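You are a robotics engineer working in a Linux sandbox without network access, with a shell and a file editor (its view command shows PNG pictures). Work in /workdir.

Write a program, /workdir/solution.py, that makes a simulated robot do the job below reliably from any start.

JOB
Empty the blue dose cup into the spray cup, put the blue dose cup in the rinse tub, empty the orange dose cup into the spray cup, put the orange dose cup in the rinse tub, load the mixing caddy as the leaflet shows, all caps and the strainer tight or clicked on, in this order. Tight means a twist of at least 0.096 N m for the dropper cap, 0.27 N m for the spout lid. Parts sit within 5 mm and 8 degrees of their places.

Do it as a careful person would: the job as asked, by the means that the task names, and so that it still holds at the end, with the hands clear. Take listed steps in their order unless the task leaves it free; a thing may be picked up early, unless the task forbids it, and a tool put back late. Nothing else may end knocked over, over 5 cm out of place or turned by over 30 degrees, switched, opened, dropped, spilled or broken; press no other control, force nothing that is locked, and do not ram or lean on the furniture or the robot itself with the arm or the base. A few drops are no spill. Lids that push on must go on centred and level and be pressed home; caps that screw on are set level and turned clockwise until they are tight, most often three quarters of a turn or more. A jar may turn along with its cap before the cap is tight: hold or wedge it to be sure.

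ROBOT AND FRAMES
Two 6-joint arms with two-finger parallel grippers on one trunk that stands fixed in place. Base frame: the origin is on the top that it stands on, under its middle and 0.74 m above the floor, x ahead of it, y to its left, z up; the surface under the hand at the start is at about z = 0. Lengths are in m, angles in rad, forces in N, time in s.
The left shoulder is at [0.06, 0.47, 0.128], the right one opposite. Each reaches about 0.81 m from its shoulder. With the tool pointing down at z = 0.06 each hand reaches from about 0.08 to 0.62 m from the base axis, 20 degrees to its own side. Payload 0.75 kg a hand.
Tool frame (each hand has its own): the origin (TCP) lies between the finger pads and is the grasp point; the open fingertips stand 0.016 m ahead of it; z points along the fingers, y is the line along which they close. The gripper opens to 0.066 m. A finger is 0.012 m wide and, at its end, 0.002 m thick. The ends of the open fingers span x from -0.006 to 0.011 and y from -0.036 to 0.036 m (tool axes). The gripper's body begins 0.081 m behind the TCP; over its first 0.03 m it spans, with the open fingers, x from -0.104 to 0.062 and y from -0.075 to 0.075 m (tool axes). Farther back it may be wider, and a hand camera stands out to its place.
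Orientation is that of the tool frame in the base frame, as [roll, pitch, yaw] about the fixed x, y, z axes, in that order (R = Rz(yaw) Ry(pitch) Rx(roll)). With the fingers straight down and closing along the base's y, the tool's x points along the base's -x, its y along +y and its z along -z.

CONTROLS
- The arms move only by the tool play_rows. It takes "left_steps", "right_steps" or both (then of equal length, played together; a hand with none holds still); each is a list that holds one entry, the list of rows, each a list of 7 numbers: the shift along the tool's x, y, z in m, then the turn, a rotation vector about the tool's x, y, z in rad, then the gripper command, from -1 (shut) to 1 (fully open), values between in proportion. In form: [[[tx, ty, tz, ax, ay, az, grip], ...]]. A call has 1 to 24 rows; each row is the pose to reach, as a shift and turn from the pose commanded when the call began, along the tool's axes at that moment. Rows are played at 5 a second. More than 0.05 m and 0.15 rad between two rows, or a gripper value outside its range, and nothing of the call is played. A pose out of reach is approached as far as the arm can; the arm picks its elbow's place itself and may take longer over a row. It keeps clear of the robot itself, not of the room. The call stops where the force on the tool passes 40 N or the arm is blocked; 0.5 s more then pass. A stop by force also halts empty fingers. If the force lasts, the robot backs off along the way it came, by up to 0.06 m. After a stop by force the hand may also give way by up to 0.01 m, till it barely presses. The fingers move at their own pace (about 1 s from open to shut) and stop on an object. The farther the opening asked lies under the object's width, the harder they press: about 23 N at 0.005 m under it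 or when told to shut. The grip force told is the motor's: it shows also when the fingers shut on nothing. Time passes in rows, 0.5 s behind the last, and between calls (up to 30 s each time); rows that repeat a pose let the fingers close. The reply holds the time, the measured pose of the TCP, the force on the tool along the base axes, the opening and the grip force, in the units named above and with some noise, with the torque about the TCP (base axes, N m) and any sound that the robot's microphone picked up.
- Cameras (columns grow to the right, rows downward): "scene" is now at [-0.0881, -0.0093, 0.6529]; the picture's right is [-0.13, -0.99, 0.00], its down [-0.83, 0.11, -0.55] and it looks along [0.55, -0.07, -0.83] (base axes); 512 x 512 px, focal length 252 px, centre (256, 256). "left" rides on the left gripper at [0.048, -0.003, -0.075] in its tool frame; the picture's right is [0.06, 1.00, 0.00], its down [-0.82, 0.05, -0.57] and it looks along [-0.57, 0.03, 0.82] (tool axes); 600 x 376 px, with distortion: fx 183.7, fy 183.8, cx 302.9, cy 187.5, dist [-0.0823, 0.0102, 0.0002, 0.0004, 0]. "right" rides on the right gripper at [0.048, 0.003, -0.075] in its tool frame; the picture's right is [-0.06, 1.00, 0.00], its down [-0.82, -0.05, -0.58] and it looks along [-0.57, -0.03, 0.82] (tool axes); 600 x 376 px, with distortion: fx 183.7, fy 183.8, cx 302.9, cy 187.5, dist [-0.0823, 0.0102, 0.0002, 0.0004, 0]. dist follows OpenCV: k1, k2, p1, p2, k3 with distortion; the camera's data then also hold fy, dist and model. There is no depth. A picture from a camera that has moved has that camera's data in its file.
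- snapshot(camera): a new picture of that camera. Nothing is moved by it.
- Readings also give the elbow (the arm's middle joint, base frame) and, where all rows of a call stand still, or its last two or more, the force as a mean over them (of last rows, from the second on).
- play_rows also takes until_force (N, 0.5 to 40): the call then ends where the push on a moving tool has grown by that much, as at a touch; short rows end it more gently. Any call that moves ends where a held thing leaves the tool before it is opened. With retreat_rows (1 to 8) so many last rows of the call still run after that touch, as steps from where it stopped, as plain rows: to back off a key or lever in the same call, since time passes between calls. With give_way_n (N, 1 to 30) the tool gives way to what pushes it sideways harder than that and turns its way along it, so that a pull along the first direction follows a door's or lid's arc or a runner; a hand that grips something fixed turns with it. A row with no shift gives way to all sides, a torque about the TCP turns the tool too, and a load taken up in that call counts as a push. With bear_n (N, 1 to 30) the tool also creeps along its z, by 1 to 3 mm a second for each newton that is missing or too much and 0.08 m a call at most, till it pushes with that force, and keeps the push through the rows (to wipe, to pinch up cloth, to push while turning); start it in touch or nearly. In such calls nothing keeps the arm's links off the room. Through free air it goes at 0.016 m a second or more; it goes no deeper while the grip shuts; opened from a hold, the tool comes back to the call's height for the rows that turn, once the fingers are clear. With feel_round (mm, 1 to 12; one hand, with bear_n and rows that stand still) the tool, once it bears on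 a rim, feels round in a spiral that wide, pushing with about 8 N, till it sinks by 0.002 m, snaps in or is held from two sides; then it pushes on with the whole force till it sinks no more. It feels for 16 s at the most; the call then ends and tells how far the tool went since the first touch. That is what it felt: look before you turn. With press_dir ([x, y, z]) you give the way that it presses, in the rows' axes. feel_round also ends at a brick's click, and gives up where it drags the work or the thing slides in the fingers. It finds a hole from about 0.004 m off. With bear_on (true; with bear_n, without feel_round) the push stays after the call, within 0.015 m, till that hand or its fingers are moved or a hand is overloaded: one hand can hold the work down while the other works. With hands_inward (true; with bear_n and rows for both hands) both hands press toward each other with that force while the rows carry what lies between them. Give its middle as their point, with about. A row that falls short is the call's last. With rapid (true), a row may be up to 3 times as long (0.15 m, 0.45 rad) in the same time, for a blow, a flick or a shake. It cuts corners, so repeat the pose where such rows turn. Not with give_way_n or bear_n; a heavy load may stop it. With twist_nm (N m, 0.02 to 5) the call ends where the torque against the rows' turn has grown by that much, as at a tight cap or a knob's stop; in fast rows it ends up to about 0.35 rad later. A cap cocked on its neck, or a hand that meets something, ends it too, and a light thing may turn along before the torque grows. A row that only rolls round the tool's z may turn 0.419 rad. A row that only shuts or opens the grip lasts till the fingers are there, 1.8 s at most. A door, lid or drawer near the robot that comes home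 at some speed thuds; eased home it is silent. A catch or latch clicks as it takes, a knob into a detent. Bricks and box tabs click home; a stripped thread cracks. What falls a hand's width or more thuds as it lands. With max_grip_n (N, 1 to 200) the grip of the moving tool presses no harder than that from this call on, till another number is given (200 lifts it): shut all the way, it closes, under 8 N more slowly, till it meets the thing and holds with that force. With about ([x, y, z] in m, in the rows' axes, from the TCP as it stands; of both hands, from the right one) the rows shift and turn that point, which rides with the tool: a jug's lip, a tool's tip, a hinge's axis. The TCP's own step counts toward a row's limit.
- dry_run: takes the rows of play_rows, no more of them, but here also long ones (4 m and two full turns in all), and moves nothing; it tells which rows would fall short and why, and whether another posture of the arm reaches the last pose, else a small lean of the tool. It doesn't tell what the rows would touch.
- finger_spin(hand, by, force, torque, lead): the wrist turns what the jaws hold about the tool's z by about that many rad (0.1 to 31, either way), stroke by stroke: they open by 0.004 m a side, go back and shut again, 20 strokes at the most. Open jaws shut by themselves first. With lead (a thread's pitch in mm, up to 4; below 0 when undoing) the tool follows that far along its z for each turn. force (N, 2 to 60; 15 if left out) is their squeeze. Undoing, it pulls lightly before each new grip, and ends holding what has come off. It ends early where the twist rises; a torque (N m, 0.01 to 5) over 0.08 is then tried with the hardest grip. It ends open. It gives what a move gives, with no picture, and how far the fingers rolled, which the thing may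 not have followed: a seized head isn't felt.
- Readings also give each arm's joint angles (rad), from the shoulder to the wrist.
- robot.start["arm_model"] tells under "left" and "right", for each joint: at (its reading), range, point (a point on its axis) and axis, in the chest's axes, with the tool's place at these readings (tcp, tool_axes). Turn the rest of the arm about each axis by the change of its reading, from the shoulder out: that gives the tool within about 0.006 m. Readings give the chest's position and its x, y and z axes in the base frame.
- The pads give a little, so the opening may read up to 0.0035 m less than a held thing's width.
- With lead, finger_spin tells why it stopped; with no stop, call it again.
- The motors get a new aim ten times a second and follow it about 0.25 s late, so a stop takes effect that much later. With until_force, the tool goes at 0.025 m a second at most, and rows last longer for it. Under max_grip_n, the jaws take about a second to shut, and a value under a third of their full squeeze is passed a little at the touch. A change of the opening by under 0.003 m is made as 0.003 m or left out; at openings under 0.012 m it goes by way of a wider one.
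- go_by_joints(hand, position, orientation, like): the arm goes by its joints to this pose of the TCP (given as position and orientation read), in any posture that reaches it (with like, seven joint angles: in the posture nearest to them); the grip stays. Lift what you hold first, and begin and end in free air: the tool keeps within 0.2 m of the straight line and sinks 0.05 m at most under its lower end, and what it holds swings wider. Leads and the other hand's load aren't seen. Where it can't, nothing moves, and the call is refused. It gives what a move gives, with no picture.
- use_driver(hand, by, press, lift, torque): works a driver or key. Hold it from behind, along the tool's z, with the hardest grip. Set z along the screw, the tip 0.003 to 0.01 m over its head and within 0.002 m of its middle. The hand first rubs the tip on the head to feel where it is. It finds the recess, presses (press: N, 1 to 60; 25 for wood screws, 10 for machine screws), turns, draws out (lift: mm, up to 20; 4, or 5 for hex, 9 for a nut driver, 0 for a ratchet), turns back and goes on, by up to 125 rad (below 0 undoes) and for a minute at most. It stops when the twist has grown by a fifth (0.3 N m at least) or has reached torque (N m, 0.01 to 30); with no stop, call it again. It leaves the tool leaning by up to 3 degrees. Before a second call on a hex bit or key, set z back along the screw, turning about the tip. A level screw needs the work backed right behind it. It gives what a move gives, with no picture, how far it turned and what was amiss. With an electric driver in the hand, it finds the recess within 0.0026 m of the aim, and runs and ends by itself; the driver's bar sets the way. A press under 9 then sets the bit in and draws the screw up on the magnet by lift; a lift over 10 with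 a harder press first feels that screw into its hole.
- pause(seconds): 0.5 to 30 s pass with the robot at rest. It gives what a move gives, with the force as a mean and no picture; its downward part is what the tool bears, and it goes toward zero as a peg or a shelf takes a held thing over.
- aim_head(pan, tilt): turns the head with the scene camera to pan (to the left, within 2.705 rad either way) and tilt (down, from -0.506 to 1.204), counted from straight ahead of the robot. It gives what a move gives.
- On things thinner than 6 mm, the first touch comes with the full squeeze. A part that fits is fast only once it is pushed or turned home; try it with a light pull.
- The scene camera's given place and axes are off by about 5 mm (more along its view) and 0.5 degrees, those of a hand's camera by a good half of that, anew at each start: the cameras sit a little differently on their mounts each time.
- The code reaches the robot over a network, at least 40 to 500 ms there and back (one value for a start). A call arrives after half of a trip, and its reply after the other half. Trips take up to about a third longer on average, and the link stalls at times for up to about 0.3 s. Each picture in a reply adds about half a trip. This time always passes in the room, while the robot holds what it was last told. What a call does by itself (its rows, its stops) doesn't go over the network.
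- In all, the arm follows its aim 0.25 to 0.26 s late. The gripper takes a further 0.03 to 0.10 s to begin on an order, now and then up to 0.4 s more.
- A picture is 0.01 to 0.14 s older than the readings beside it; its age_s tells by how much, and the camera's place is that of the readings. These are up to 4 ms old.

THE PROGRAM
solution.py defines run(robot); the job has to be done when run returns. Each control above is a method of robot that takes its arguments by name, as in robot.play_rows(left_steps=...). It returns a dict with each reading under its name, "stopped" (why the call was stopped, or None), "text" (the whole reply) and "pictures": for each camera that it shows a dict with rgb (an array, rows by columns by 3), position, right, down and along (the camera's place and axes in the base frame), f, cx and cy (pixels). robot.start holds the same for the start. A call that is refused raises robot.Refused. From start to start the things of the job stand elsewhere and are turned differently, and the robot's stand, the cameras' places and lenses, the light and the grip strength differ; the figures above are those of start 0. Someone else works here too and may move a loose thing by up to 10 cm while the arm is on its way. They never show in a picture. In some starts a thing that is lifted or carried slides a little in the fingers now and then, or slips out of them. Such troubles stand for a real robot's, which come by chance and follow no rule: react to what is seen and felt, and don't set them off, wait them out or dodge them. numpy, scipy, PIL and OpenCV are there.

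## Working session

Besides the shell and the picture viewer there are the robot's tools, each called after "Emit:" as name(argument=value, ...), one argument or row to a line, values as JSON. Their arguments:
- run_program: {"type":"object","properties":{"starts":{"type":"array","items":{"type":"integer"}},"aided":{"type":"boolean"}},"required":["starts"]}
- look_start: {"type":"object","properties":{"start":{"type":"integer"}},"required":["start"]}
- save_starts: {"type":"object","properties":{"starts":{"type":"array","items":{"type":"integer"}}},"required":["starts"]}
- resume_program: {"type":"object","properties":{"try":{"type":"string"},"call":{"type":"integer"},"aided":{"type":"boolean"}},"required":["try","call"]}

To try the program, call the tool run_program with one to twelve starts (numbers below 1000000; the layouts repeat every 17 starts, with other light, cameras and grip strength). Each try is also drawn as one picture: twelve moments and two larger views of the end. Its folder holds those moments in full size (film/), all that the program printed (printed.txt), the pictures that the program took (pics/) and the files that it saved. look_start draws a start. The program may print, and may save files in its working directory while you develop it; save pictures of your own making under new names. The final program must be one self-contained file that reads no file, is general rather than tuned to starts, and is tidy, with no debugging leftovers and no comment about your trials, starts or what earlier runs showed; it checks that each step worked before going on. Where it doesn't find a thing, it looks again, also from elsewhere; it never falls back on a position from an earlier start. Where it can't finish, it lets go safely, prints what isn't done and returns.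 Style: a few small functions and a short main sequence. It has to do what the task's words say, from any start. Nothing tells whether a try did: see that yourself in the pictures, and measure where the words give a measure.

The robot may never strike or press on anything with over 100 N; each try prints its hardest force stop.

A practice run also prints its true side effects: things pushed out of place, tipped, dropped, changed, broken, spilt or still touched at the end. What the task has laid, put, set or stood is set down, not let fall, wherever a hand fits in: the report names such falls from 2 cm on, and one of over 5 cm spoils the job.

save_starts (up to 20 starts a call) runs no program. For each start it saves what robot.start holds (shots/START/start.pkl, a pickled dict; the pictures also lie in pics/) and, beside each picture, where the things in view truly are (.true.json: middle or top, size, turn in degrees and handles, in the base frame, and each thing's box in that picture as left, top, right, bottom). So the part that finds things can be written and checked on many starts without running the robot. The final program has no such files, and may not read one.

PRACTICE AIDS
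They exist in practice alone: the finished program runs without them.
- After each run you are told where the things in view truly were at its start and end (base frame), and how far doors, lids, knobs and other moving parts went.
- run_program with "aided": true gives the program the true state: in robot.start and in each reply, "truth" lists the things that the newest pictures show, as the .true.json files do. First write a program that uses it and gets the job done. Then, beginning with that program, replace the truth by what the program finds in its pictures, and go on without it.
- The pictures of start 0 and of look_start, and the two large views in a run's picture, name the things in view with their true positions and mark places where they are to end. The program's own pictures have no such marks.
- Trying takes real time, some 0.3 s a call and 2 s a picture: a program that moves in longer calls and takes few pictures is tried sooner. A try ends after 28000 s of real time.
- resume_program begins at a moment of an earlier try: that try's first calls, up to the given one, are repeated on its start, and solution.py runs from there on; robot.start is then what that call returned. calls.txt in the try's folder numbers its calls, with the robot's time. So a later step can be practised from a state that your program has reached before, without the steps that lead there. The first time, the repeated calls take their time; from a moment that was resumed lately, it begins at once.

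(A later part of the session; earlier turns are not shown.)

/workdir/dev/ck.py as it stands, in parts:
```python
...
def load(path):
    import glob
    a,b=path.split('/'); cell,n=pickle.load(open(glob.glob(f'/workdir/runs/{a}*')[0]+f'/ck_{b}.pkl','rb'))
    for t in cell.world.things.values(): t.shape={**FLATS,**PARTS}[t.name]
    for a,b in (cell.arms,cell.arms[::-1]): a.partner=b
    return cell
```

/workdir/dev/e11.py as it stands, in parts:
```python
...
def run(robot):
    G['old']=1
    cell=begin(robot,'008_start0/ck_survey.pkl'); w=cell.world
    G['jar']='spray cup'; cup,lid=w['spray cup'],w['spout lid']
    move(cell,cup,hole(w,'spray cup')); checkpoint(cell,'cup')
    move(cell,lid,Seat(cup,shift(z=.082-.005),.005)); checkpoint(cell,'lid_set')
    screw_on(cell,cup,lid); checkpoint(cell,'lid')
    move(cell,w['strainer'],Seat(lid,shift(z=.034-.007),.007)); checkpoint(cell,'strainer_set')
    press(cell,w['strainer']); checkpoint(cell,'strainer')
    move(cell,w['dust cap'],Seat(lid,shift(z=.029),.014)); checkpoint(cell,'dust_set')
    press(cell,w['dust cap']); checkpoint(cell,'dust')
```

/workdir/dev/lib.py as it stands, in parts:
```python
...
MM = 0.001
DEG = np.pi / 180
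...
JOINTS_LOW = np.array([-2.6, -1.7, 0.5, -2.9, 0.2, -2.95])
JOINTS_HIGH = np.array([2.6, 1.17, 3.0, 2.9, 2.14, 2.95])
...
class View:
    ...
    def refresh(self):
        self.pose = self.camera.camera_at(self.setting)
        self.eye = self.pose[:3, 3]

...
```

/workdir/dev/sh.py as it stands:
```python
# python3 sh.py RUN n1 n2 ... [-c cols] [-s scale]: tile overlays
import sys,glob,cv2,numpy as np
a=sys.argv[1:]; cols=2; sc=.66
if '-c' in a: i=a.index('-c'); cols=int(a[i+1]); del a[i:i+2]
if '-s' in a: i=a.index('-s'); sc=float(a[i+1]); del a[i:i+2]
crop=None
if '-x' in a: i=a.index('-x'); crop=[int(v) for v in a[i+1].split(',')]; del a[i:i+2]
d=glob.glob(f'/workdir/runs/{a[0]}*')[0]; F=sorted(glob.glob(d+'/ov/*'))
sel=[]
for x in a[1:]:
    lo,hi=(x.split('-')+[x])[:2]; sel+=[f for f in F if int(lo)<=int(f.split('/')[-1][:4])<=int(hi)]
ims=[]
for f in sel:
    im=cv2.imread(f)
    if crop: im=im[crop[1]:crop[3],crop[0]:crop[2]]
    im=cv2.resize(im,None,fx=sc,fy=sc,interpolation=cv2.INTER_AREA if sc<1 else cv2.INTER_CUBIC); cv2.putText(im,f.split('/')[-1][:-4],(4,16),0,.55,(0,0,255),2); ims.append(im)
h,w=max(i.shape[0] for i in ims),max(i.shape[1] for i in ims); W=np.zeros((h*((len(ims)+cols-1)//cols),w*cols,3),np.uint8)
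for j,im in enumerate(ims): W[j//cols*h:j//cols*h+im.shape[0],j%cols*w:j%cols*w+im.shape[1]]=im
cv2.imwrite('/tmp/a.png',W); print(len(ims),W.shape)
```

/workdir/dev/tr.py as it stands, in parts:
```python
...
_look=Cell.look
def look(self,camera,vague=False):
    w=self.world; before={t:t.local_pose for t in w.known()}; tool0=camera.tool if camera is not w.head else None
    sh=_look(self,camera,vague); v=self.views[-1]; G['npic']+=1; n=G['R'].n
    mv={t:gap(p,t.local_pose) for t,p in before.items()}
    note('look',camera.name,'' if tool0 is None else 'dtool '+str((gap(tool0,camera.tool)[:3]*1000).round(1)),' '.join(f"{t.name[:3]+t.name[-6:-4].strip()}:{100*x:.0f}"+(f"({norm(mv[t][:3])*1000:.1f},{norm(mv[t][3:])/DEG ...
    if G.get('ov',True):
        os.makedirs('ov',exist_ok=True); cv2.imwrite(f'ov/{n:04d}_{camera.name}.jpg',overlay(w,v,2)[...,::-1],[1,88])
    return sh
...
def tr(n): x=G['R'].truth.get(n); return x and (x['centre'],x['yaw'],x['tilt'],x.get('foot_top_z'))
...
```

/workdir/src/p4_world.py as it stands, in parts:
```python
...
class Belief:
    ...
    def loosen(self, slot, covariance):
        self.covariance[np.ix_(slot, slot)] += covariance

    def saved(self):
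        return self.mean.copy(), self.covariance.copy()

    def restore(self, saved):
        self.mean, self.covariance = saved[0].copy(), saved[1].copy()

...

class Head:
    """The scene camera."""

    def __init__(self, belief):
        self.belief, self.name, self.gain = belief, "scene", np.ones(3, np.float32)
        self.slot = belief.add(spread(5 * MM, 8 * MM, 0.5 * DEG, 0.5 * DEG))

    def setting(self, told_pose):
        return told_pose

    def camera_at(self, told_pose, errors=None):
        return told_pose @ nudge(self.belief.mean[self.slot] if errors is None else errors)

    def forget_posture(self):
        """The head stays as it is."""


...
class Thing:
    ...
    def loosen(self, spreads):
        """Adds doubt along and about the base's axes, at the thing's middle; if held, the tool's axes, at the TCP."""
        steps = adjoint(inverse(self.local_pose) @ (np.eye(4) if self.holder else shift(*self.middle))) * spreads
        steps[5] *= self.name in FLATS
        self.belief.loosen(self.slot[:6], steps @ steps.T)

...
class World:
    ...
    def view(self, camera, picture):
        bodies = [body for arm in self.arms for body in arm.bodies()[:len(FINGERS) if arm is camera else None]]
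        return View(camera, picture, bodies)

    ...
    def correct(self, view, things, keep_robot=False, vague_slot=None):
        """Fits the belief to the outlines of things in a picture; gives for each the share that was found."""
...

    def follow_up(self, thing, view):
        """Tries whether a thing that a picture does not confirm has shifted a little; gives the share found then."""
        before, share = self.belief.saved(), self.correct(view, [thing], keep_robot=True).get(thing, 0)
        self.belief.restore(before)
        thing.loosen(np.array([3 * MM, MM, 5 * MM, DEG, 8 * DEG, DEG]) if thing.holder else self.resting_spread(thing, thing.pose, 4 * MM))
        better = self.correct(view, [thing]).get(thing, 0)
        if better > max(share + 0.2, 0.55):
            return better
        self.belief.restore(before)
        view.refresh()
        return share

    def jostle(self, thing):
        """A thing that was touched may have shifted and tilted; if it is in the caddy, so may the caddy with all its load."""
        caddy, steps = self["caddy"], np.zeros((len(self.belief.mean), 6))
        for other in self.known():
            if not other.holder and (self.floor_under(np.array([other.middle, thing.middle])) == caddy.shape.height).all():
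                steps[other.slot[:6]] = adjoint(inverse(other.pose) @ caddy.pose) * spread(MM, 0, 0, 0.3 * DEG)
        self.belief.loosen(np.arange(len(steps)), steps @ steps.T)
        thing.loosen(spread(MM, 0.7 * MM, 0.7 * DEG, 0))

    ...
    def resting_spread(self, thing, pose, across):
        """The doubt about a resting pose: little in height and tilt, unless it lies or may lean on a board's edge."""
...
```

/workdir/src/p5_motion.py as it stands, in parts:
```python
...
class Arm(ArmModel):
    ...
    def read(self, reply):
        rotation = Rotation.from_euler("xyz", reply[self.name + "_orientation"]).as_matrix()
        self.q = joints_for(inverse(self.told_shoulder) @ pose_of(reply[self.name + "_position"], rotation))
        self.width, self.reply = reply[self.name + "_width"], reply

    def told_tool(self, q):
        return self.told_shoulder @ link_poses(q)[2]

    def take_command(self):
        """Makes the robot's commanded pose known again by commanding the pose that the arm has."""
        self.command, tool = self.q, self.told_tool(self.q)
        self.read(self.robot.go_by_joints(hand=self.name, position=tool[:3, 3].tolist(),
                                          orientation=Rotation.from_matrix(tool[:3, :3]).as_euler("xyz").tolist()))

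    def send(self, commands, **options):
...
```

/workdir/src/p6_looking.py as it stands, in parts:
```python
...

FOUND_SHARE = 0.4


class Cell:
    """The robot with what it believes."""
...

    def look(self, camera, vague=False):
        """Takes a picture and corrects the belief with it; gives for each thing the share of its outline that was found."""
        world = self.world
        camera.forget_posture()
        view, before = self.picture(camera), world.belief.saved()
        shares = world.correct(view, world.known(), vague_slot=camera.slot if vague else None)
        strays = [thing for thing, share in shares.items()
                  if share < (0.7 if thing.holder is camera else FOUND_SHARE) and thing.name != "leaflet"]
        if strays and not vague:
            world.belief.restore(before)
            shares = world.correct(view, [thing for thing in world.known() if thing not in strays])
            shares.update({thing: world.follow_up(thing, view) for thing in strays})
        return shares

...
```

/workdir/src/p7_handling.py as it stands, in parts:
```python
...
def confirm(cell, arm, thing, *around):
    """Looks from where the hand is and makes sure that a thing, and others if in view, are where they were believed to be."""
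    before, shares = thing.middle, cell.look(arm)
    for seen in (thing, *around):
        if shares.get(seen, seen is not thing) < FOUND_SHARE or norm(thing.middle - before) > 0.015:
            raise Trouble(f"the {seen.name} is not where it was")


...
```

Emit:
resume_program(
  try="008_start0",
  call=45,
  aided=true,
)

```text
start 0: the program ran to its end; ended at 186 s after 40 calls; force stops 0; side effects: mx lid is still touched; picture: runs/028_start0/film.png
truly, at the start (base frame, m): blue dose cup middle [0.354, 0.075, 0.03], turned -21.0 degrees; spray cup middle [0.48, 0.043, 0.045], turned 119.0 degrees; rinse tub inside top [0.322, 0.349, 0.004], turned -71.0 degrees; orange dose cup middle [0.566, 0.284, 0.022], turned -128.0 degrees; mixing caddy middle [0.336, -0.1, 0.016], turned -90.0 degrees; reducer dropper middle [0.458, -0.338, 0.082], turned 135.0 degrees; gloss dropper middle [0.333, -0.378, 0.067], turned -90.0 degrees; paint dropper middle [0.266, -0.489, 0.049], turned -98.0 degrees; dropper cap middle [0.509, -0.433, 0.01], turned 20.0 degrees; dropper cap middle [0.245, -0.295, 0.018], turned 90.0 degrees; dropper cap middle [0.475, -0.137, 0.01], turned -108.0 degrees; spout lid middle [0.194, 0.203, 0.022], turned -176.0 degrees; paint strainer middle [0.234, -0.04, 0.007], turned -22.0 degrees; dust cap middle [0.565, 0.18, 0.014], turned -24.0 degrees; cup board middle [0.336, 0.15, 0.004], turned -90.0 degrees; polishing cloth middle [0.338, -0.624, 0.017], its own corners [[0.346, -0.633, 0.001], [0.391, -0.539, 0.001], [0.364, -0.552, 0.034], [0.264, -0.756, 0.001]], 26% lying open
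truly, at the end (base frame, m): blue dose cup middle [0.354, 0.075, 0.03], turned -21.0 degrees; spray cup middle [0.298, -0.102, 0.049], turned 102.0 degrees; orange dose cup middle [0.566, 0.284, 0.022], turned -128.0 degrees; mixing caddy middle [0.336, -0.1, 0.016], turned -90.0 degrees; reducer dropper middle [0.458, -0.338, 0.082], turned 135.0 degrees; gloss dropper middle [0.333, -0.378, 0.067], turned -90.0 degrees; paint dropper middle [0.266, -0.489, 0.049], turned -98.0 degrees; dropper cap middle [0.509, -0.433, 0.01], turned 20.0 degrees; dropper cap middle [0.245, -0.295, 0.018], turned 90.0 degrees; dropper cap middle [0.475, -0.137, 0.01], turned -108.0 degrees; spout lid middle [0.192, 0.202, 0.022], turned -177.0 degrees; paint strainer middle [0.234, -0.04, 0.007], turned -22.0 degrees; dust cap middle [0.565, 0.18, 0.014], turned -24.0 degrees; cup board middle [0.336, 0.15, 0.004], turned -90.0 degrees; rinse tub middle [0.322, 0.349, 0.011], turned -71.0 degrees; polishing cloth middle [0.338, -0.624, 0.017], its own corners [[0.346, -0.633, 0.001], [0.391, -0.539, 0.001], [0.364, -0.552, 0.034], [0.264, -0.756, 0.001]], 26% lying open
=t.holder
    ~~~~~~~~^^^^^^^^^^^^^^^^^^^^^^^^^^^^^^^^^^^^^^^^^^^^
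  File "/workdir/dev/tr.py", line 41, in g
    try: r=f(*a,**k)
           ~^^^^^^^^
  File "/workdir/dev/lib.py", line 1486, in take_for
    return pick(cell, thing, hold)
  File "/workdir/dev/tr.py", line 41, in g
    try: r=f(*a,**k)
           ~^^^^^^^^
  File "/workdir/dev/lib.py", line 1419, in pick
    squeeze(arm, thing, grip)
    ~~~~~~~^^^^^^^^^^^^^^^^^^
  File "/workdir/dev/lib.py", line 1411, in squeeze
    raise Trouble(f"the fingers did not get the {thing.name}")
lib.Trouble: the fingers did not get the spout lid

real 53 cpu 6 calls 85
```

```bash
cd /workdir/runs; grep -v "fingers" 028_start0/out.txt | cut -c1-210 | grep -v "^ \|Traceback"
```

```text
[  45] take_for  spray cup function
[  45]   pick  spray cup Hold
[  45]     approach  spray cup Hold
[  47]       look left dtool [-1.7 -1.4 -0.4] cadc:97(1.0,0.1) spray:85(1.0,0.7)
[  48]       settle left calls 1 err [-0.4  0.3 -1.6] [ 2.  0. -0.]
[  49]       look left dtool [ 0.3 -0.9  0. ] 
[  51]       settle left calls 2 err [-0.1  0.2 -0. ] [ 0. -0. -1.]
[  54]     look left dtool [ 0.  -1.  -0.1] spray:86(1.4,1.2)
[  54] set_down  spray cup seat(caddy,[ 0.3   -0.097  0.008])
[  56]   look left dtool [ 1.5 -1.  -0. ] leaea:44 spray:86
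[  60]   settle left calls 4 err [-0.6  0.1 -0.4] [-1. -1.  3.]
[  62]   look right dtool [-2.2  0.1  0.3] spray:99 bluse:67(1.5,0.0) orase:95(1.4,0.0) strra:93(1.6,0.5)
[  62]   lower spray cup seat(caddy,[ 0.3   -0.098  0.008])
[  68]     settle left calls 6 err [ 2.  -0.2  1.2] [ 1.  3. -6.]
[  71]    -> True
[  71] miss [ 0.8234 -2.4157  0.3213] ([0.298, -0.102, 0.049], 102.0, 0, [0.008, 0.09])
[  71] let_go  spray cup
[  75]   look left dtool [ 0.8 -1.1  0. ] leaea:33 spray:89(1.7,0.5)
[  75] miss [ 0.1938 -2.3114 -0.0905] ([0.298, -0.102, 0.049], 102.0, 0, [0.008, 0.09]) ([0.336, -0.1, 0.016], -90.0, 0, [0.0, 0.032])
[  78] CHECKPOINT cup call 78
[  78] take_for  spout lid function
[  78]   pick  spout lid Hold
[  78]     approach  spout lid Hold
[  80]       look left dtool [ 0.3 -1.3  0.1] leaea:100(1.4,0.0) spout:65(2.3,0.2)
[  81]       settle left calls 1 err [ 0.2  0.3 -0.3] [-0. -7. -3.]
[  82]       look left dtool [-0.5 -1.1 -0.1] spout:47
[  84]       settle left calls 2 err [ 0.7  0.4 -0.3] [-2. -3.  0.]
```

```bash
cd /workdir/dev; grep fingers ../runs/028_start0/out.txt | head; python3 sh.py 028 62 75 80 82 -c 2 -s 0.6; python3 - <<'E'
import json
print(json.dumps([t for t in json.load(open('/workdir/shots/0/pics/000_scene.true.json'))['things'] if 'lid' in t['name']]))
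E
```

```text
[  52]     fingers left (0,14) -> 0.0516 13.6 moved [ 0.4  0.7 -0.3]
[  73]   fingers left (0.066) -> 0.0655 0.0 moved [-0.6 -0.2 -0.5]
[  85]     fingers left (0,200) -> 0.0281 22.2 moved [-0.3  0.2 -1.4]
[  85]     TROUBLE the fingers did not get the spout lid
    raise Trouble(f"the fingers did not get the {thing.name}")
lib.Trouble: the fingers did not get the spout lid
4 (902, 1440, 3)
[{"name": "spout lid", "centre": [0.194, 0.203, 0.022], "size": [0.06, 0.06, 0.034], "yaw": -176.0, "tilt": 11, "foot_top_z": [0.0, 0.045], "box": [151, 298, 175, 322]}]
```

View /tmp/a.png

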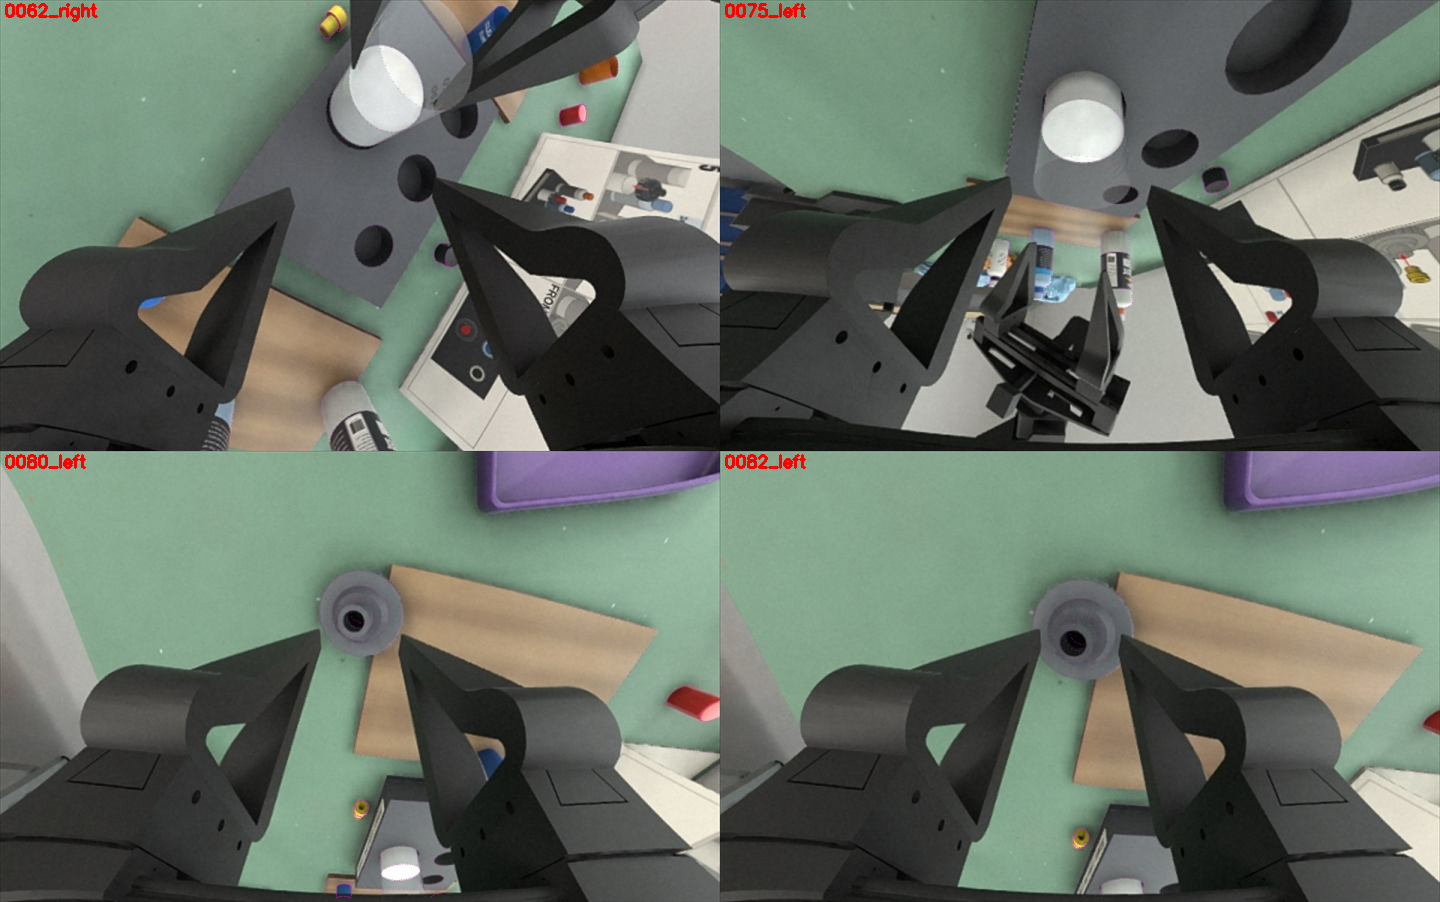

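```bash
cd /workdir/src; python3 - <<'E'
def sub(f,a,b):
    s=open(f).read(); assert a in s,(f,a); open(f,'w').write(s.replace(a,b))
s=open('p4_world.py').read(); i=s.index('    def follow_up('); j=s.index('    def jostle(')
s=s[:i]+'''    def follow_up(self, thing, view):
        """Tries whether a thing that a picture does not bear out well has shifted a little; gives the share found."""
        belief, before = self.belief, self.belief.saved()
        share = self.correct(view, [thing]).get(thing, 0)
        kept, needed = belief.saved() if share >= FOUND_SHARE else before, max(share + 0.12, 0.55)
        for vague_slot in None, thing.slot[:6]:
            belief.restore(before)
            thing.loosen(SLIDE_SPREAD if thing.holder else self.resting_spread(thing, thing.pose, 4 * MM))
            better = self.correct(view, [thing], vague_slot=vague_slot).get(thing, 0)
            if better > needed:
                share, kept, needed = better, belief.saved(), better + 0.03
        belief.restore(kept)
        view.refresh()
        return share

'''+s[j:]
s=s.replace('''class Head:
''','''FOUND_SHARE, WELL_FOUND_SHARE = 0.4, 0.8
SLIDE_SPREAD = np.array([3 * MM, MM, 5 * MM, 1.5 * DEG, 8 * DEG, 1.5 * DEG])


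class Head:
''')
open('p4_world.py','w').write(s)
sub('p6_looking.py','''FOUND_SHARE = 0.4


''','')
sub('p6_looking.py','def look(self, camera, vague=False):','def look(self, camera, *focus, vague=False):')
sub('p6_looking.py','''                  if share < (0.7 if thing.holder is camera else FOUND_SHARE) and thing.name != "leaflet"]''',
'''                  if share < (WELL_FOUND_SHARE if thing in focus else FOUND_SHARE) and thing.name != "leaflet"]''')
sub('p7_handling.py','before, shares = thing.middle, cell.look(arm)','before, shares = thing.middle, cell.look(arm, thing, *around)')
sub('../dev/tr.py','def look(self,camera,vague=False):','def look(self,camera,*focus,vague=False):')
sub('../dev/tr.py','sh=_look(self,camera,vague)','sh=_look(self,camera,*focus,vague=vague)')
sub('../dev/tr.py',"if x<.6 or t.holder or","if x<.5 and t.name!='leaflet' or t in focus or t.holder or")
sub('p5_motion.py','''        self.command, tool = self.q, self.told_tool(self.q)
        self.read(self.robot.go_by_joints(hand=self.name, position=tool[:3, 3].tolist(),
                                          orientation=Rotation.from_matrix(tool[:3, :3]).as_euler("xyz").tolist()))
''','''        self.command = np.clip(self.q, JOINTS_LOW - 0.03, JOINTS_HIGH + 0.03)
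        tool = self.told_tool(self.command)
        self.read(self.robot.go_by_joints(hand=self.name, position=tool[:3, 3].tolist(), like=self.reply[self.name + "_joint angles"],
                                          orientation=Rotation.from_matrix(tool[:3, :3]).as_euler("xyz").tolist()))
''')
E
cd ../dev; python3 build.py; sed -i "s/cell=begin(robot,'008_start0\/ck_survey.pkl')/cell=begin(robot,'028_start0\/ck_cup.pkl')/; /^    move(cell,cup,hole/d; /G\['old'\]/d; s/^    move(cell,lid/    inspect(cell,lid); note(truth_gap(lid)); move(cell,lid/" e11.py; tail -12 e11.py
```

```text
        if not ok: break
    arm.glide(shift(z=.03)@T,.01); part.loosen(spread(.001,.004,.01,0)); cell.look(arm); note('rel',(inverse(w['spout lid'].pose)@part.pose)[:3,3]*1000); cell.rest(arm)
@guarded
def run(robot):
    cell=begin(robot,'028_start0/ck_cup.pkl'); w=cell.world
    G['jar']='spray cup'; cup,lid=w['spray cup'],w['spout lid']
    inspect(cell,lid); note(truth_gap(lid)); move(cell,lid,Seat(cup,shift(z=.082-.005),.005)); checkpoint(cell,'lid_set')
    screw_on(cell,cup,lid); checkpoint(cell,'lid')
    move(cell,w['strainer'],Seat(lid,shift(z=.034-.007),.007)); checkpoint(cell,'strainer_set')
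    press(cell,w['strainer']); checkpoint(cell,'strainer')
    move(cell,w['dust cap'],Seat(lid,shift(z=.029),.014)); checkpoint(cell,'dust_set')
    press(cell,w['dust cap']); checkpoint(cell,'dust')
```

Emit:
resume_program(
  try="028_start0",
  call=78,
  aided=true,
)

```text
start 0: the program ran to its end; ended at 257 s after 40 calls; force stops 0; side effects: none; picture: runs/029_start0/film.png
truly, at the start (base frame, m): blue dose cup middle [0.354, 0.075, 0.03], turned -21.0 degrees; spray cup middle [0.48, 0.043, 0.045], turned 119.0 degrees; rinse tub inside top [0.322, 0.349, 0.004], turned -71.0 degrees; orange dose cup middle [0.566, 0.284, 0.022], turned -128.0 degrees; mixing caddy middle [0.336, -0.1, 0.016], turned -90.0 degrees; reducer dropper middle [0.458, -0.338, 0.082], turned 135.0 degrees; gloss dropper middle [0.333, -0.378, 0.067], turned -90.0 degrees; paint dropper middle [0.266, -0.489, 0.049], turned -98.0 degrees; dropper cap middle [0.509, -0.433, 0.01], turned 20.0 degrees; dropper cap middle [0.245, -0.295, 0.018], turned 90.0 degrees; dropper cap middle [0.475, -0.137, 0.01], turned -108.0 degrees; spout lid middle [0.194, 0.203, 0.022], turned -176.0 degrees; paint strainer middle [0.234, -0.04, 0.007], turned -22.0 degrees; dust cap middle [0.565, 0.18, 0.014], turned -24.0 degrees; cup board middle [0.336, 0.15, 0.004], turned -90.0 degrees; polishing cloth middle [0.338, -0.624, 0.017], its own corners [[0.346, -0.633, 0.001], [0.391, -0.539, 0.001], [0.364, -0.552, 0.034], [0.264, -0.756, 0.001]], 26% lying open
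truly, at the end (base frame, m): blue dose cup middle [0.354, 0.075, 0.03], turned -21.0 degrees; spray cup middle [0.298, -0.102, 0.049], turned 102.0 degrees; rinse tub inside top [0.322, 0.349, 0.004], turned -71.0 degrees; orange dose cup middle [0.566, 0.284, 0.022], turned -128.0 degrees; mixing caddy middle [0.336, -0.1, 0.016], turned -90.0 degrees; reducer dropper middle [0.458, -0.338, 0.082], turned 135.0 degrees; gloss dropper middle [0.333, -0.378, 0.067], turned -90.0 degrees; paint dropper middle [0.266, -0.489, 0.049], turned -98.0 degrees; dropper cap middle [0.509, -0.433, 0.01], turned 20.0 degrees; dropper cap middle [0.245, -0.295, 0.018], turned 90.0 degrees; dropper cap middle [0.475, -0.137, 0.01], turned -108.0 degrees; spout lid middle [0.298, -0.102, 0.101], turned -81.0 degrees; paint strainer middle [0.234, -0.04, 0.007], turned -22.0 degrees; dust cap middle [0.565, 0.18, 0.014], turned -24.0 degrees; rinse tub middle [0.322, 0.349, 0.011], turned -71.0 degrees; bottle board middle [0.336, -0.34, 0.004], turned -90.0 degrees
,**k)
           ~^^^^^^^^
  File "/workdir/dev/lib.py", line 1659, in screw_on
    approach(cell, jar, hold)
    ~~~~~~~~^^^^^^^^^^^^^^^^^
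  File "/workdir/dev/tr.py", line 41, in g
    try: r=f(*a,**k)
           ~^^^^^^^^
  File "/workdir/dev/lib.py", line 1406, in approach
    travel(cell.world, arm, arm.joints_to(thing.pose @ hold.poses @ shift(z=-0.05)))
    ~~~~~~^^^^^^^^^^^^^^^^^^^^^^^^^^^^^^^^^^^^^^^^^^^^^^^^^^^^^^^^^^^^^^^^^^^^^^^^^^
  File "/workdir/dev/lib.py", line 1129, in travel
    raise Trouble(f"no clear way for the {arm.name} arm")
lib.Trouble: no clear way for the left arm

real 60 cpu 12 calls 118
```

```bash
cd /workdir/runs; grep -v "fingers.*moved" 029_start0/out.txt | cut -c1-210 | grep -v "^ \|Traceback"
```

```text
[  78] inspect  spout lid
[  80]   look left dtool [0.9 1.6 0.7] spout:46(1.4,0.1) strra:94(1.3,0.4)
[  82]   look left dtool [-0.   0.4  0.5] spout:50
[  82] (array([-2. , -2.8,  0. ]), 'tilt', 11, np.float64(11.6))
[  82] take_for  spout lid function
[  82]   pick  spout lid Hold
[  82]     approach  spout lid Hold
[  86]       look left dtool [-0.8 -0.1  0.5] spout:92(1.3,0.4)
[  88]       settle left calls 2 err [-0.3  0.2 -1.2] [-5.  2. -0.]
[  89]       look left dtool [-0.8  0.1  0.2] spout:96
[  92]       settle left calls 3 err [0.6 0.2 0.2] [2. 3. 1.]
[  95]     look left dtool [-1.2 -0.4  0.3] spout:91(1.2,1.0)
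[  95] set_down  spout lid seat(spray cup,[ 0.3   -0.1    0.085])
[  98]   look left dtool [-0.9 -0.4  0.5] spray:91 spout:91
[ 103]   settle left calls 5 err [-0.5  0.2 -1.1] [-0. -0. -4.]
[ 105]   look right dtool [ 0.3 -0.7  0.2] spout:90
[ 105]   lower spout lid seat(spray cup,[ 0.3   -0.099  0.085])
[ 110]     settle left calls 5 err [0.3 0.2 0.1] [-1.  3. -3.]
[ 111]    -> True
[ 111] miss [ 0.3471 -0.2624 -1.3709] ([0.298, -0.102, 0.101], -81.0, 0, [0.083, 0.118])
[ 111] let_go  spout lid
[ 115]   look left dtool [ 0.5 -1.  -0.4] spout:96(1.1,0.2)
[ 115] miss [-0.105   0.465  -1.8963] ([0.298, -0.102, 0.101], -81.0, 0, [0.084, 0.118]) ([0.298, -0.102, 0.049], 102.0, 0, [0.008, 0.09])
[ 118] CHECKPOINT lid_set call 118
[ 118] screw_on  spray cup spout lid
[ 118]   approach  spray cup Hold
[ 118]     TROUBLE no clear way for the left arm
lib.Trouble: no clear way for the left arm
```

```bash
cd /workdir; ls; wc -l src/*.py; cat src/p1_geometry.py src/p2_shapes.py
```

```text
dev
pics
runs
shots
solution.py
src
start0
view
  146 src/p1_geometry.py
  169 src/p2_shapes.py
   59 src/p2b_things.py
  163 src/p3_vision.py
  405 src/p4_world.py
  202 src/p5_motion.py
   92 src/p6_looking.py
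  315 src/p7_handling.py
  127 src/p8_closing.py
 1678 total
"""Pours both dose cups into the spray cup, rinses them and loads the mixing caddy.

All things are known by their shapes and colours. One Kalman filter holds their poses together with
the errors of the arms and cameras, and each picture corrects it through the outlines that it shows.
Grips, paths and pours are chosen by trying many of them against that model.
"""
from contextlib import suppress
from dataclasses import dataclass
from functools import lru_cache
from itertools import chain, islice

import cv2
import numpy as np
from scipy.ndimage import gaussian_filter1d
from scipy.spatial import ConvexHull
from scipy.spatial.transform import Rotation

MM = 0.001
DEG = np.pi / 180
X, Y, Z = 0, 1, 2
UP = np.array([0.0, 0.0, 1.0])


class Trouble(Exception):
    """A step did not work."""


# ---------------------------------------------------------------- poses (4 x 4, single or stacked)

def shift(x=0.0, y=0.0, z=0.0):
    place = np.stack(np.broadcast_arrays(x, y, z), -1)
    pose = np.tile(np.eye(4), place.shape[:-1] + (1, 1))
    pose[..., :3, 3] = place
    return pose


def turn(axis, angle):
    pose = np.tile(np.eye(4), np.shape(angle) + (1, 1))
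    i, j = (axis + 1) % 3, (axis + 2) % 3
    pose[..., i, i] = pose[..., j, j] = np.cos(angle)
    pose[..., j, i], pose[..., i, j] = np.sin(angle), -np.sin(angle)
    return pose


def pose_of(place, rotation):
    pose = shift(*np.moveaxis(np.asarray(place, float), -1, 0))
    pose[..., :3, :3] = rotation
    return pose


def nudge(step):
    """The pose that a shift and a rotation vector make."""
    step = np.asarray(step, float)
    return pose_of(step[..., :3], Rotation.from_rotvec(step[..., 3:]).as_matrix())


def inverse(pose):
    back = np.swapaxes(pose[..., :3, :3], -1, -2)
    return pose_of(-(back @ pose[..., :3, 3:])[..., 0], back)


def gap(start, end):
    """Shift and rotation vector from one pose to another, in the axes of the first."""
    step = inverse(start) @ end
    return np.concatenate([step[..., :3, 3], Rotation.from_matrix(step[..., :3, :3]).as_rotvec()], -1)


def carry(pose, points):
    return points @ np.swapaxes(pose[..., :3, :3], -1, -2) + pose[..., None, :3, 3]


def adjoint(pose):
    """Takes a small step in the axes of this pose to the same step in the axes of its parent."""
    rotation = pose[:3, :3]
    return np.block([[rotation, np.cross(pose[:3, 3], rotation.T).T], [np.zeros((3, 3)), rotation]])


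def norm(vectors):
    return np.sqrt(np.einsum("...i,...i", vectors, vectors))


def unit(vectors):
    return vectors / (norm(vectors)[..., None] + 1e-12)


def along(place, axis, toward=(0.6, 0.64, 0.48)):
    """The pose at a place with its z along an axis and its x as near to a direction as can be."""
    axis = np.broadcast_to(unit(np.asarray(axis, float)), np.shape(place))
    side = unit(np.cross(axis, toward))
    return pose_of(place, np.stack([np.cross(side, axis), side, axis], -1))


def tilt_of(pose):
    return np.arccos(np.clip(pose[..., 2, 2], -1, 1))


def grid(*axes):
    return np.stack(np.meshgrid(*axes, indexing="ij"), -1).reshape(-1, len(axes))


# ---------------------------------------------------------------- the arms' build

SHOULDERS = {"left": (0.06, 0.47, 0.128), "right": (0.06, -0.47, 0.128)}
JOINT_SIGNS = {"left": np.array([-1, 1, 1, -1, 1, -1]), "right": np.ones(6)}
UPPER_ARM, UPPER_BEND = np.hypot(0.06, 0.3), np.arctan2(0.06, 0.3)
FOREARM, HAND = 0.3, 0.1997
JOINTS_LOW = np.array([-2.6, -1.7, 0.5, -2.9, 0.2, -2.95])
JOINTS_HIGH = np.array([2.6, 1.17, 3.0, 2.9, 2.14, 2.95])
OPENING = 0.066


def camera_mount(side):
    sign = 1 if side == "right" else -1
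    rotation = Rotation.from_euler("xyz", [-35.1, 0, 90 + sign * 3.43], degrees=True)
    return pose_of([0.0477, sign * 0.0028, -0.0748], rotation.as_matrix())


def link_poses(q):
    """Poses of elbow, wrist and tool, seen from the shoulder."""
    q = np.moveaxis(q, -1, 0)
    elbow = turn(Z, q[0]) @ turn(Y, q[1]) @ shift(0.06, 0, 0.3) @ turn(Y, q[2])
    wrist = elbow @ shift(z=FOREARM) @ turn(Z, q[3]) @ turn(Y, q[4])
    return elbow, wrist, wrist @ turn(Z, q[5]) @ shift(z=HAND)


def joints_for(tool):
    """Joint angles, with the elbow up, for tool poses seen from the shoulder; a straight arm if too far."""
    wrist = tool[..., :3, 3] - HAND * tool[..., :3, 2]
    waist = np.arctan2(wrist[..., 1], wrist[..., 0])
    cosine = (norm(wrist) ** 2 - UPPER_ARM ** 2 - FOREARM ** 2) / (2 * UPPER_ARM * FOREARM)
    bend = np.arccos(np.clip(cosine, -1, 1))
    lean = (np.arctan2(norm(wrist[..., :2]), wrist[..., 2])
            - np.arctan2(FOREARM * np.sin(bend), UPPER_ARM + FOREARM * np.cos(bend)))
    rest = turn(Y, -lean - bend) @ turn(Z, -waist) @ tool
    return np.stack([waist, lean - UPPER_BEND, bend + UPPER_BEND, np.arctan2(rest[..., 1, 2], rest[..., 0, 2]),
                     tilt_of(rest), np.arctan2(rest[..., 2, 1], -rest[..., 2, 0])], -1)


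def gravity_loads(q):
    """How hard the arm's own weight pulls on each joint, about 1 at the most."""
    upper, fore = q[..., 1] + UPPER_BEND, q[..., 1] + q[..., 2]
    sin_roll, cos_roll, sin_pitch, cos_pitch = np.sin(q[..., 3]), np.cos(q[..., 3]), np.sin(q[..., 4]), np.cos(q[..., 4])
    hand = np.cos(fore) * cos_roll * sin_pitch + np.sin(fore) * cos_pitch
    return np.stack([0 * fore, 0.5 * np.sin(upper) + 0.4 * np.sin(fore) + 0.1 * hand,
                     0.78 * np.sin(fore) + 0.22 * hand, -np.sin(fore) * sin_roll * sin_pitch,
                     np.sin(fore) * cos_roll * cos_pitch + np.cos(fore) * sin_pitch, 0 * fore], -1)


# ---------------------------------------------------------------- shapes

GROUND, TABLE, WOOD, BLACK, GREY, SLATE, WHITE, ORANGE, BLUE, SKY, YELLOW, RED, PURPLE, CLEAR, OTHER = range(15)
EDGE = np.dtype([("point", float, 3), ("tangent", float, 3), ("outward", float, 3),
                 ("inner", int), ("outer", int), ("liquid", bool)])


def edges(point, tangent, outward, inner, outer):
    """Points of an outline with the colours on both sides."""
    found = np.zeros(len(point), EDGE)
    for field, value in zip(EDGE.names, (point, tangent, outward, inner, outer)):
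        found[field] = value
    return found


def circle(count):
    angle = np.arange(count) * 2 * np.pi / count
    return np.stack([np.cos(angle), np.sin(angle), 0 * angle], -1)


class Lathe:
    """A round shape with its foot at z = 0.

    The profile runs up the outside as (radius, height, rounding, colour from here on), in mm.
    """

    CELL, BORDER = 0.25 * MM, 0.05

    def __init__(self, *profile):
        corners = np.array([row[:2] for row in profile], float) * MM
        rings = [(*corners[0], profile[0][3], False)]
        for i, (_, _, rounding, colour) in enumerate(profile[1:-1], 1):
            before, after = unit(corners[i] - corners[i - 1]), unit(corners[i + 1] - corners[i])
            marked = colour != rings[-1][2] or (before @ after < 0.7 and rounding < 2)
            if rounding:
                start, end = corners[i] - rounding * MM * before, corners[i] + rounding * MM * after
                middle = 0.2 * (start + end) + 0.6 * corners[i]
                rings += [(*start, rings[-1][2], False), (*middle, colour, marked), (*end, colour, False)]
            else:
                rings.append((*corners[i], colour, marked))
        rings.append((*corners[-1], OTHER, False))
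        self.r, self.z, self.colours, self.marked = map(np.array, zip(*rings))
        self.radius, self.height = self.r.max(), self.z.max()
        self.middle, self.reach = UP * self.height / 2, np.hypot(self.radius, self.height / 2)
        storeys = np.linspace(0, self.height, int(self.height / 0.012) + 2)[1:-1]
        r, z = np.r_[self.r, np.interp(storeys, self.z, self.r)], np.r_[self.z, storeys]
        self.skin = (r[:, None, None] * circle(12) + z[:, None, None] * UP).reshape(-1, 3)
        self.field = self.distance_map()
        self.opaque = self

    def distance_map(self):
        cells = np.stack([self.r, self.z + self.BORDER], -1) / self.CELL
        size = (np.array([self.height + 2 * self.BORDER, self.radius + self.BORDER]) / self.CELL).astype(int)
        solid = cv2.fillPoly(np.zeros(size, np.uint8), [cells.round().astype(np.int32)], 1)
        return self.CELL * (cv2.distanceTransform(1 - solid, cv2.DIST_L2, 5) - cv2.distanceTransform(solid, cv2.DIST_L2, 5))

    def distance(self, points):
        rows = np.clip((points[..., 2] + self.BORDER) / self.CELL + 0.5, 0, self.field.shape[0] - 1)
        columns = np.minimum(norm(points[..., :2]) / self.CELL + 0.5, self.field.shape[1] - 1)
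        return self.field[rows.astype(int), columns.astype(int)]

    def outline(self, eye):
        """Rims, creases and side lines as an eye sees them, the hidden ones included."""
        step = unit(np.stack([np.diff(self.r), np.diff(self.z)], -1))
        radial = circle(48)
        points = self.r[:, None, None] * radial + self.z[:, None, None] * UP
        runs = step[:, :1, None] * radial + step[:, 1:, None] * UP
        normals = step[:, 1:, None] * radial - step[:, :1, None] * UP
        facing = (normals * (eye - points[:-1])).sum(-1) > 0
        convex = step[:-1, 0] * step[1:, 1] - step[:-1, 1] * step[1:, 0] > -1e-6
        below, above = facing[:-1], facing[1:]
        i, k = np.nonzero(((below != above) & convex[:, None]) | (below & above & self.marked[1:-1, None]))
        from_below = below[i, k]
        rims = edges(points[i + 1, k], np.cross(UP, radial[k]), np.where(from_below[:, None], runs[i, k], -runs[i + 1, k]),
                     self.colours[i + ~from_below], np.where(from_below & above[i, k], self.colours[i + 1], OTHER))
        return np.concatenate([rims, self.side_lines(eye, step)])

    def facing(self, poses, eye):
        """The same poses, spun so that their x points toward the eye."""
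        return along(poses[:, :3, 3], poses[:, :3, 2], eye - poses[:, :3, 3])

    def side_lines(self, eye, step):
        way = np.r_[0, np.cumsum(np.hypot(np.diff(self.r), np.diff(self.z)))]
        spots = np.arange(MM, way[-1], min(self.radius / 8, 3 * MM))
        band = np.searchsorted(way, spots) - 1
        r, z, (dr, dz) = np.interp(spots, way, self.r), np.interp(spots, way, self.z), step[band].T
        cosine = (r + dr * (eye[2] - z) / np.maximum(dz, 1e-6)) / (norm(eye[:2]) + 1e-9)
        seen = np.tile(np.nonzero((dz > 0.3) & (np.abs(cosine) < 0.97))[0], 2)
        angle = np.arctan2(eye[1], eye[0]) + np.arccos(cosine[seen]) * np.repeat([1, -1], len(seen) // 2)
        radial = np.stack([np.cos(angle), np.sin(angle), 0 * angle], -1)
        r, z, dr, dz = (value[seen, None] for value in (r, z, dr, dz))
        return edges(r * radial + z * UP, dr * radial + dz * UP, dz * radial - dr * UP, self.colours[band[seen]], OTHER)


class ClearCup(Lathe):
    """A cup of which mostly the white paint in it shows."""

    def __init__(self, radius, height, level):
        super().__init__((0, 0, 0, CLEAR), (radius, 0, 1, CLEAR), (radius, height, 0, CLEAR), (0, height, 0, CLEAR))
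        self.opaque = Lathe((0, 0, 0, WHITE), (radius - 0.3, 0, 2, WHITE), (radius - 0.3, level, 0, WHITE), (0, level, 0, WHITE))

    def outline(self, eye):
        paint, wall = self.opaque.outline(eye), super().outline(eye)
        depth = self.opaque.height - paint["point"][:, 2]
        paint["liquid"] = depth < 1e-6
        return np.concatenate([paint[paint["liquid"] | (depth > 0.006)], wall[wall["point"][:, 2] > self.opaque.height + 0.015]])


class Block:
    """A shape between two level rectangles, each given as (z, x from, x to, y from, y to) in mm."""

    def __init__(self, low, high, top=BLACK, side=BLACK, holes=(), spacing=22):
        self.corners = MM * np.array([[(x0, y0, z), (x1, y0, z), (x1, y1, z), (x0, y1, z)] for z, x0, x1, y0, y1 in (low, high)])
        points = self.corners.reshape(-1, 3)
        self.planes = np.unique(ConvexHull(points).equations.round(6) + 0.0, axis=0)
        self.middle, self.height = points.mean(0), high[0] * MM
        self.reach = norm(points - self.middle).max()
        self.top, self.side, self.holes, self.colours = top, side, holes, np.array([top])
        self.skin = self.surface_points(np.multiply(spacing, MM))
        self.opaque = self

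    def surface_points(self, spacing):
        size = np.ptp(self.corners.reshape(-1, 3), axis=0)
        shares = grid(*(np.linspace(0, 1, int(count) + 2) for count in size / spacing))
        shares = shares[(shares % 1 == 0).any(-1)]
        low, high = ((1 - shares) * level[0] + shares * level[2] for level in self.corners)
        return low + shares[:, 2:] * (high - low)

    def distance(self, points):
        distance = (self.planes[:, :3] @ points.reshape(-1, 3).T + self.planes[:, 3:]).max(0).reshape(points.shape[:-1])
        for x, y, radius, floor in self.holes:
            distance = np.maximum(distance, np.minimum(radius - norm(points[..., :2] - (x, y)), points[..., 2] - floor))
        return distance

    def facing(self, poses, eye):
        return poses

    def outline(self, eye):
        found = []
        for i in range(4):
            (low_from, high_from), (low_to, high_to) = self.corners[:, i], self.corners[:, (i + 1) % 4]
            tangent = unit(low_to - low_from)
            slope = unit(np.cross(np.cross(tangent, high_from - low_from), tangent))
            facing = np.cross(tangent, slope) @ (eye - low_from) > 0
            lines = [(high_from, high_to, np.cross(tangent, UP), self.top, self.side if facing else OTHER)]
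            for start, end, outward, inner, outer in lines + [(low_from, low_to, -slope, self.side, OTHER)] * bool(facing):
                points = np.linspace(start, end, int(norm(end - start) / (6 * MM)) + 2)[1:-1]
                found.append(edges(points, tangent, outward, inner, outer))
        for x, y, radius, _ in self.holes:
            radial = circle(32)
            found.append(edges((x, y, self.height) + radius * radial, np.cross(UP, radial), -radial, self.top, self.side))
        return np.concatenate(found)


class Tub(Block):
    """An open box."""

    def __init__(self, length, width, height, wall, colour):
        super().__init__(*levels(length, width, 0, height), colour, colour)
        self.hollow = Block(*levels(length - 2 * wall, width - 2 * wall, wall, 3 * height))

    def distance(self, points):
        return np.maximum(super().distance(points), -self.hollow.distance(points))


def levels(length, width, *heights):
    return [(z, -length / 2, length / 2, -width / 2, width / 2) for z in heights]
```

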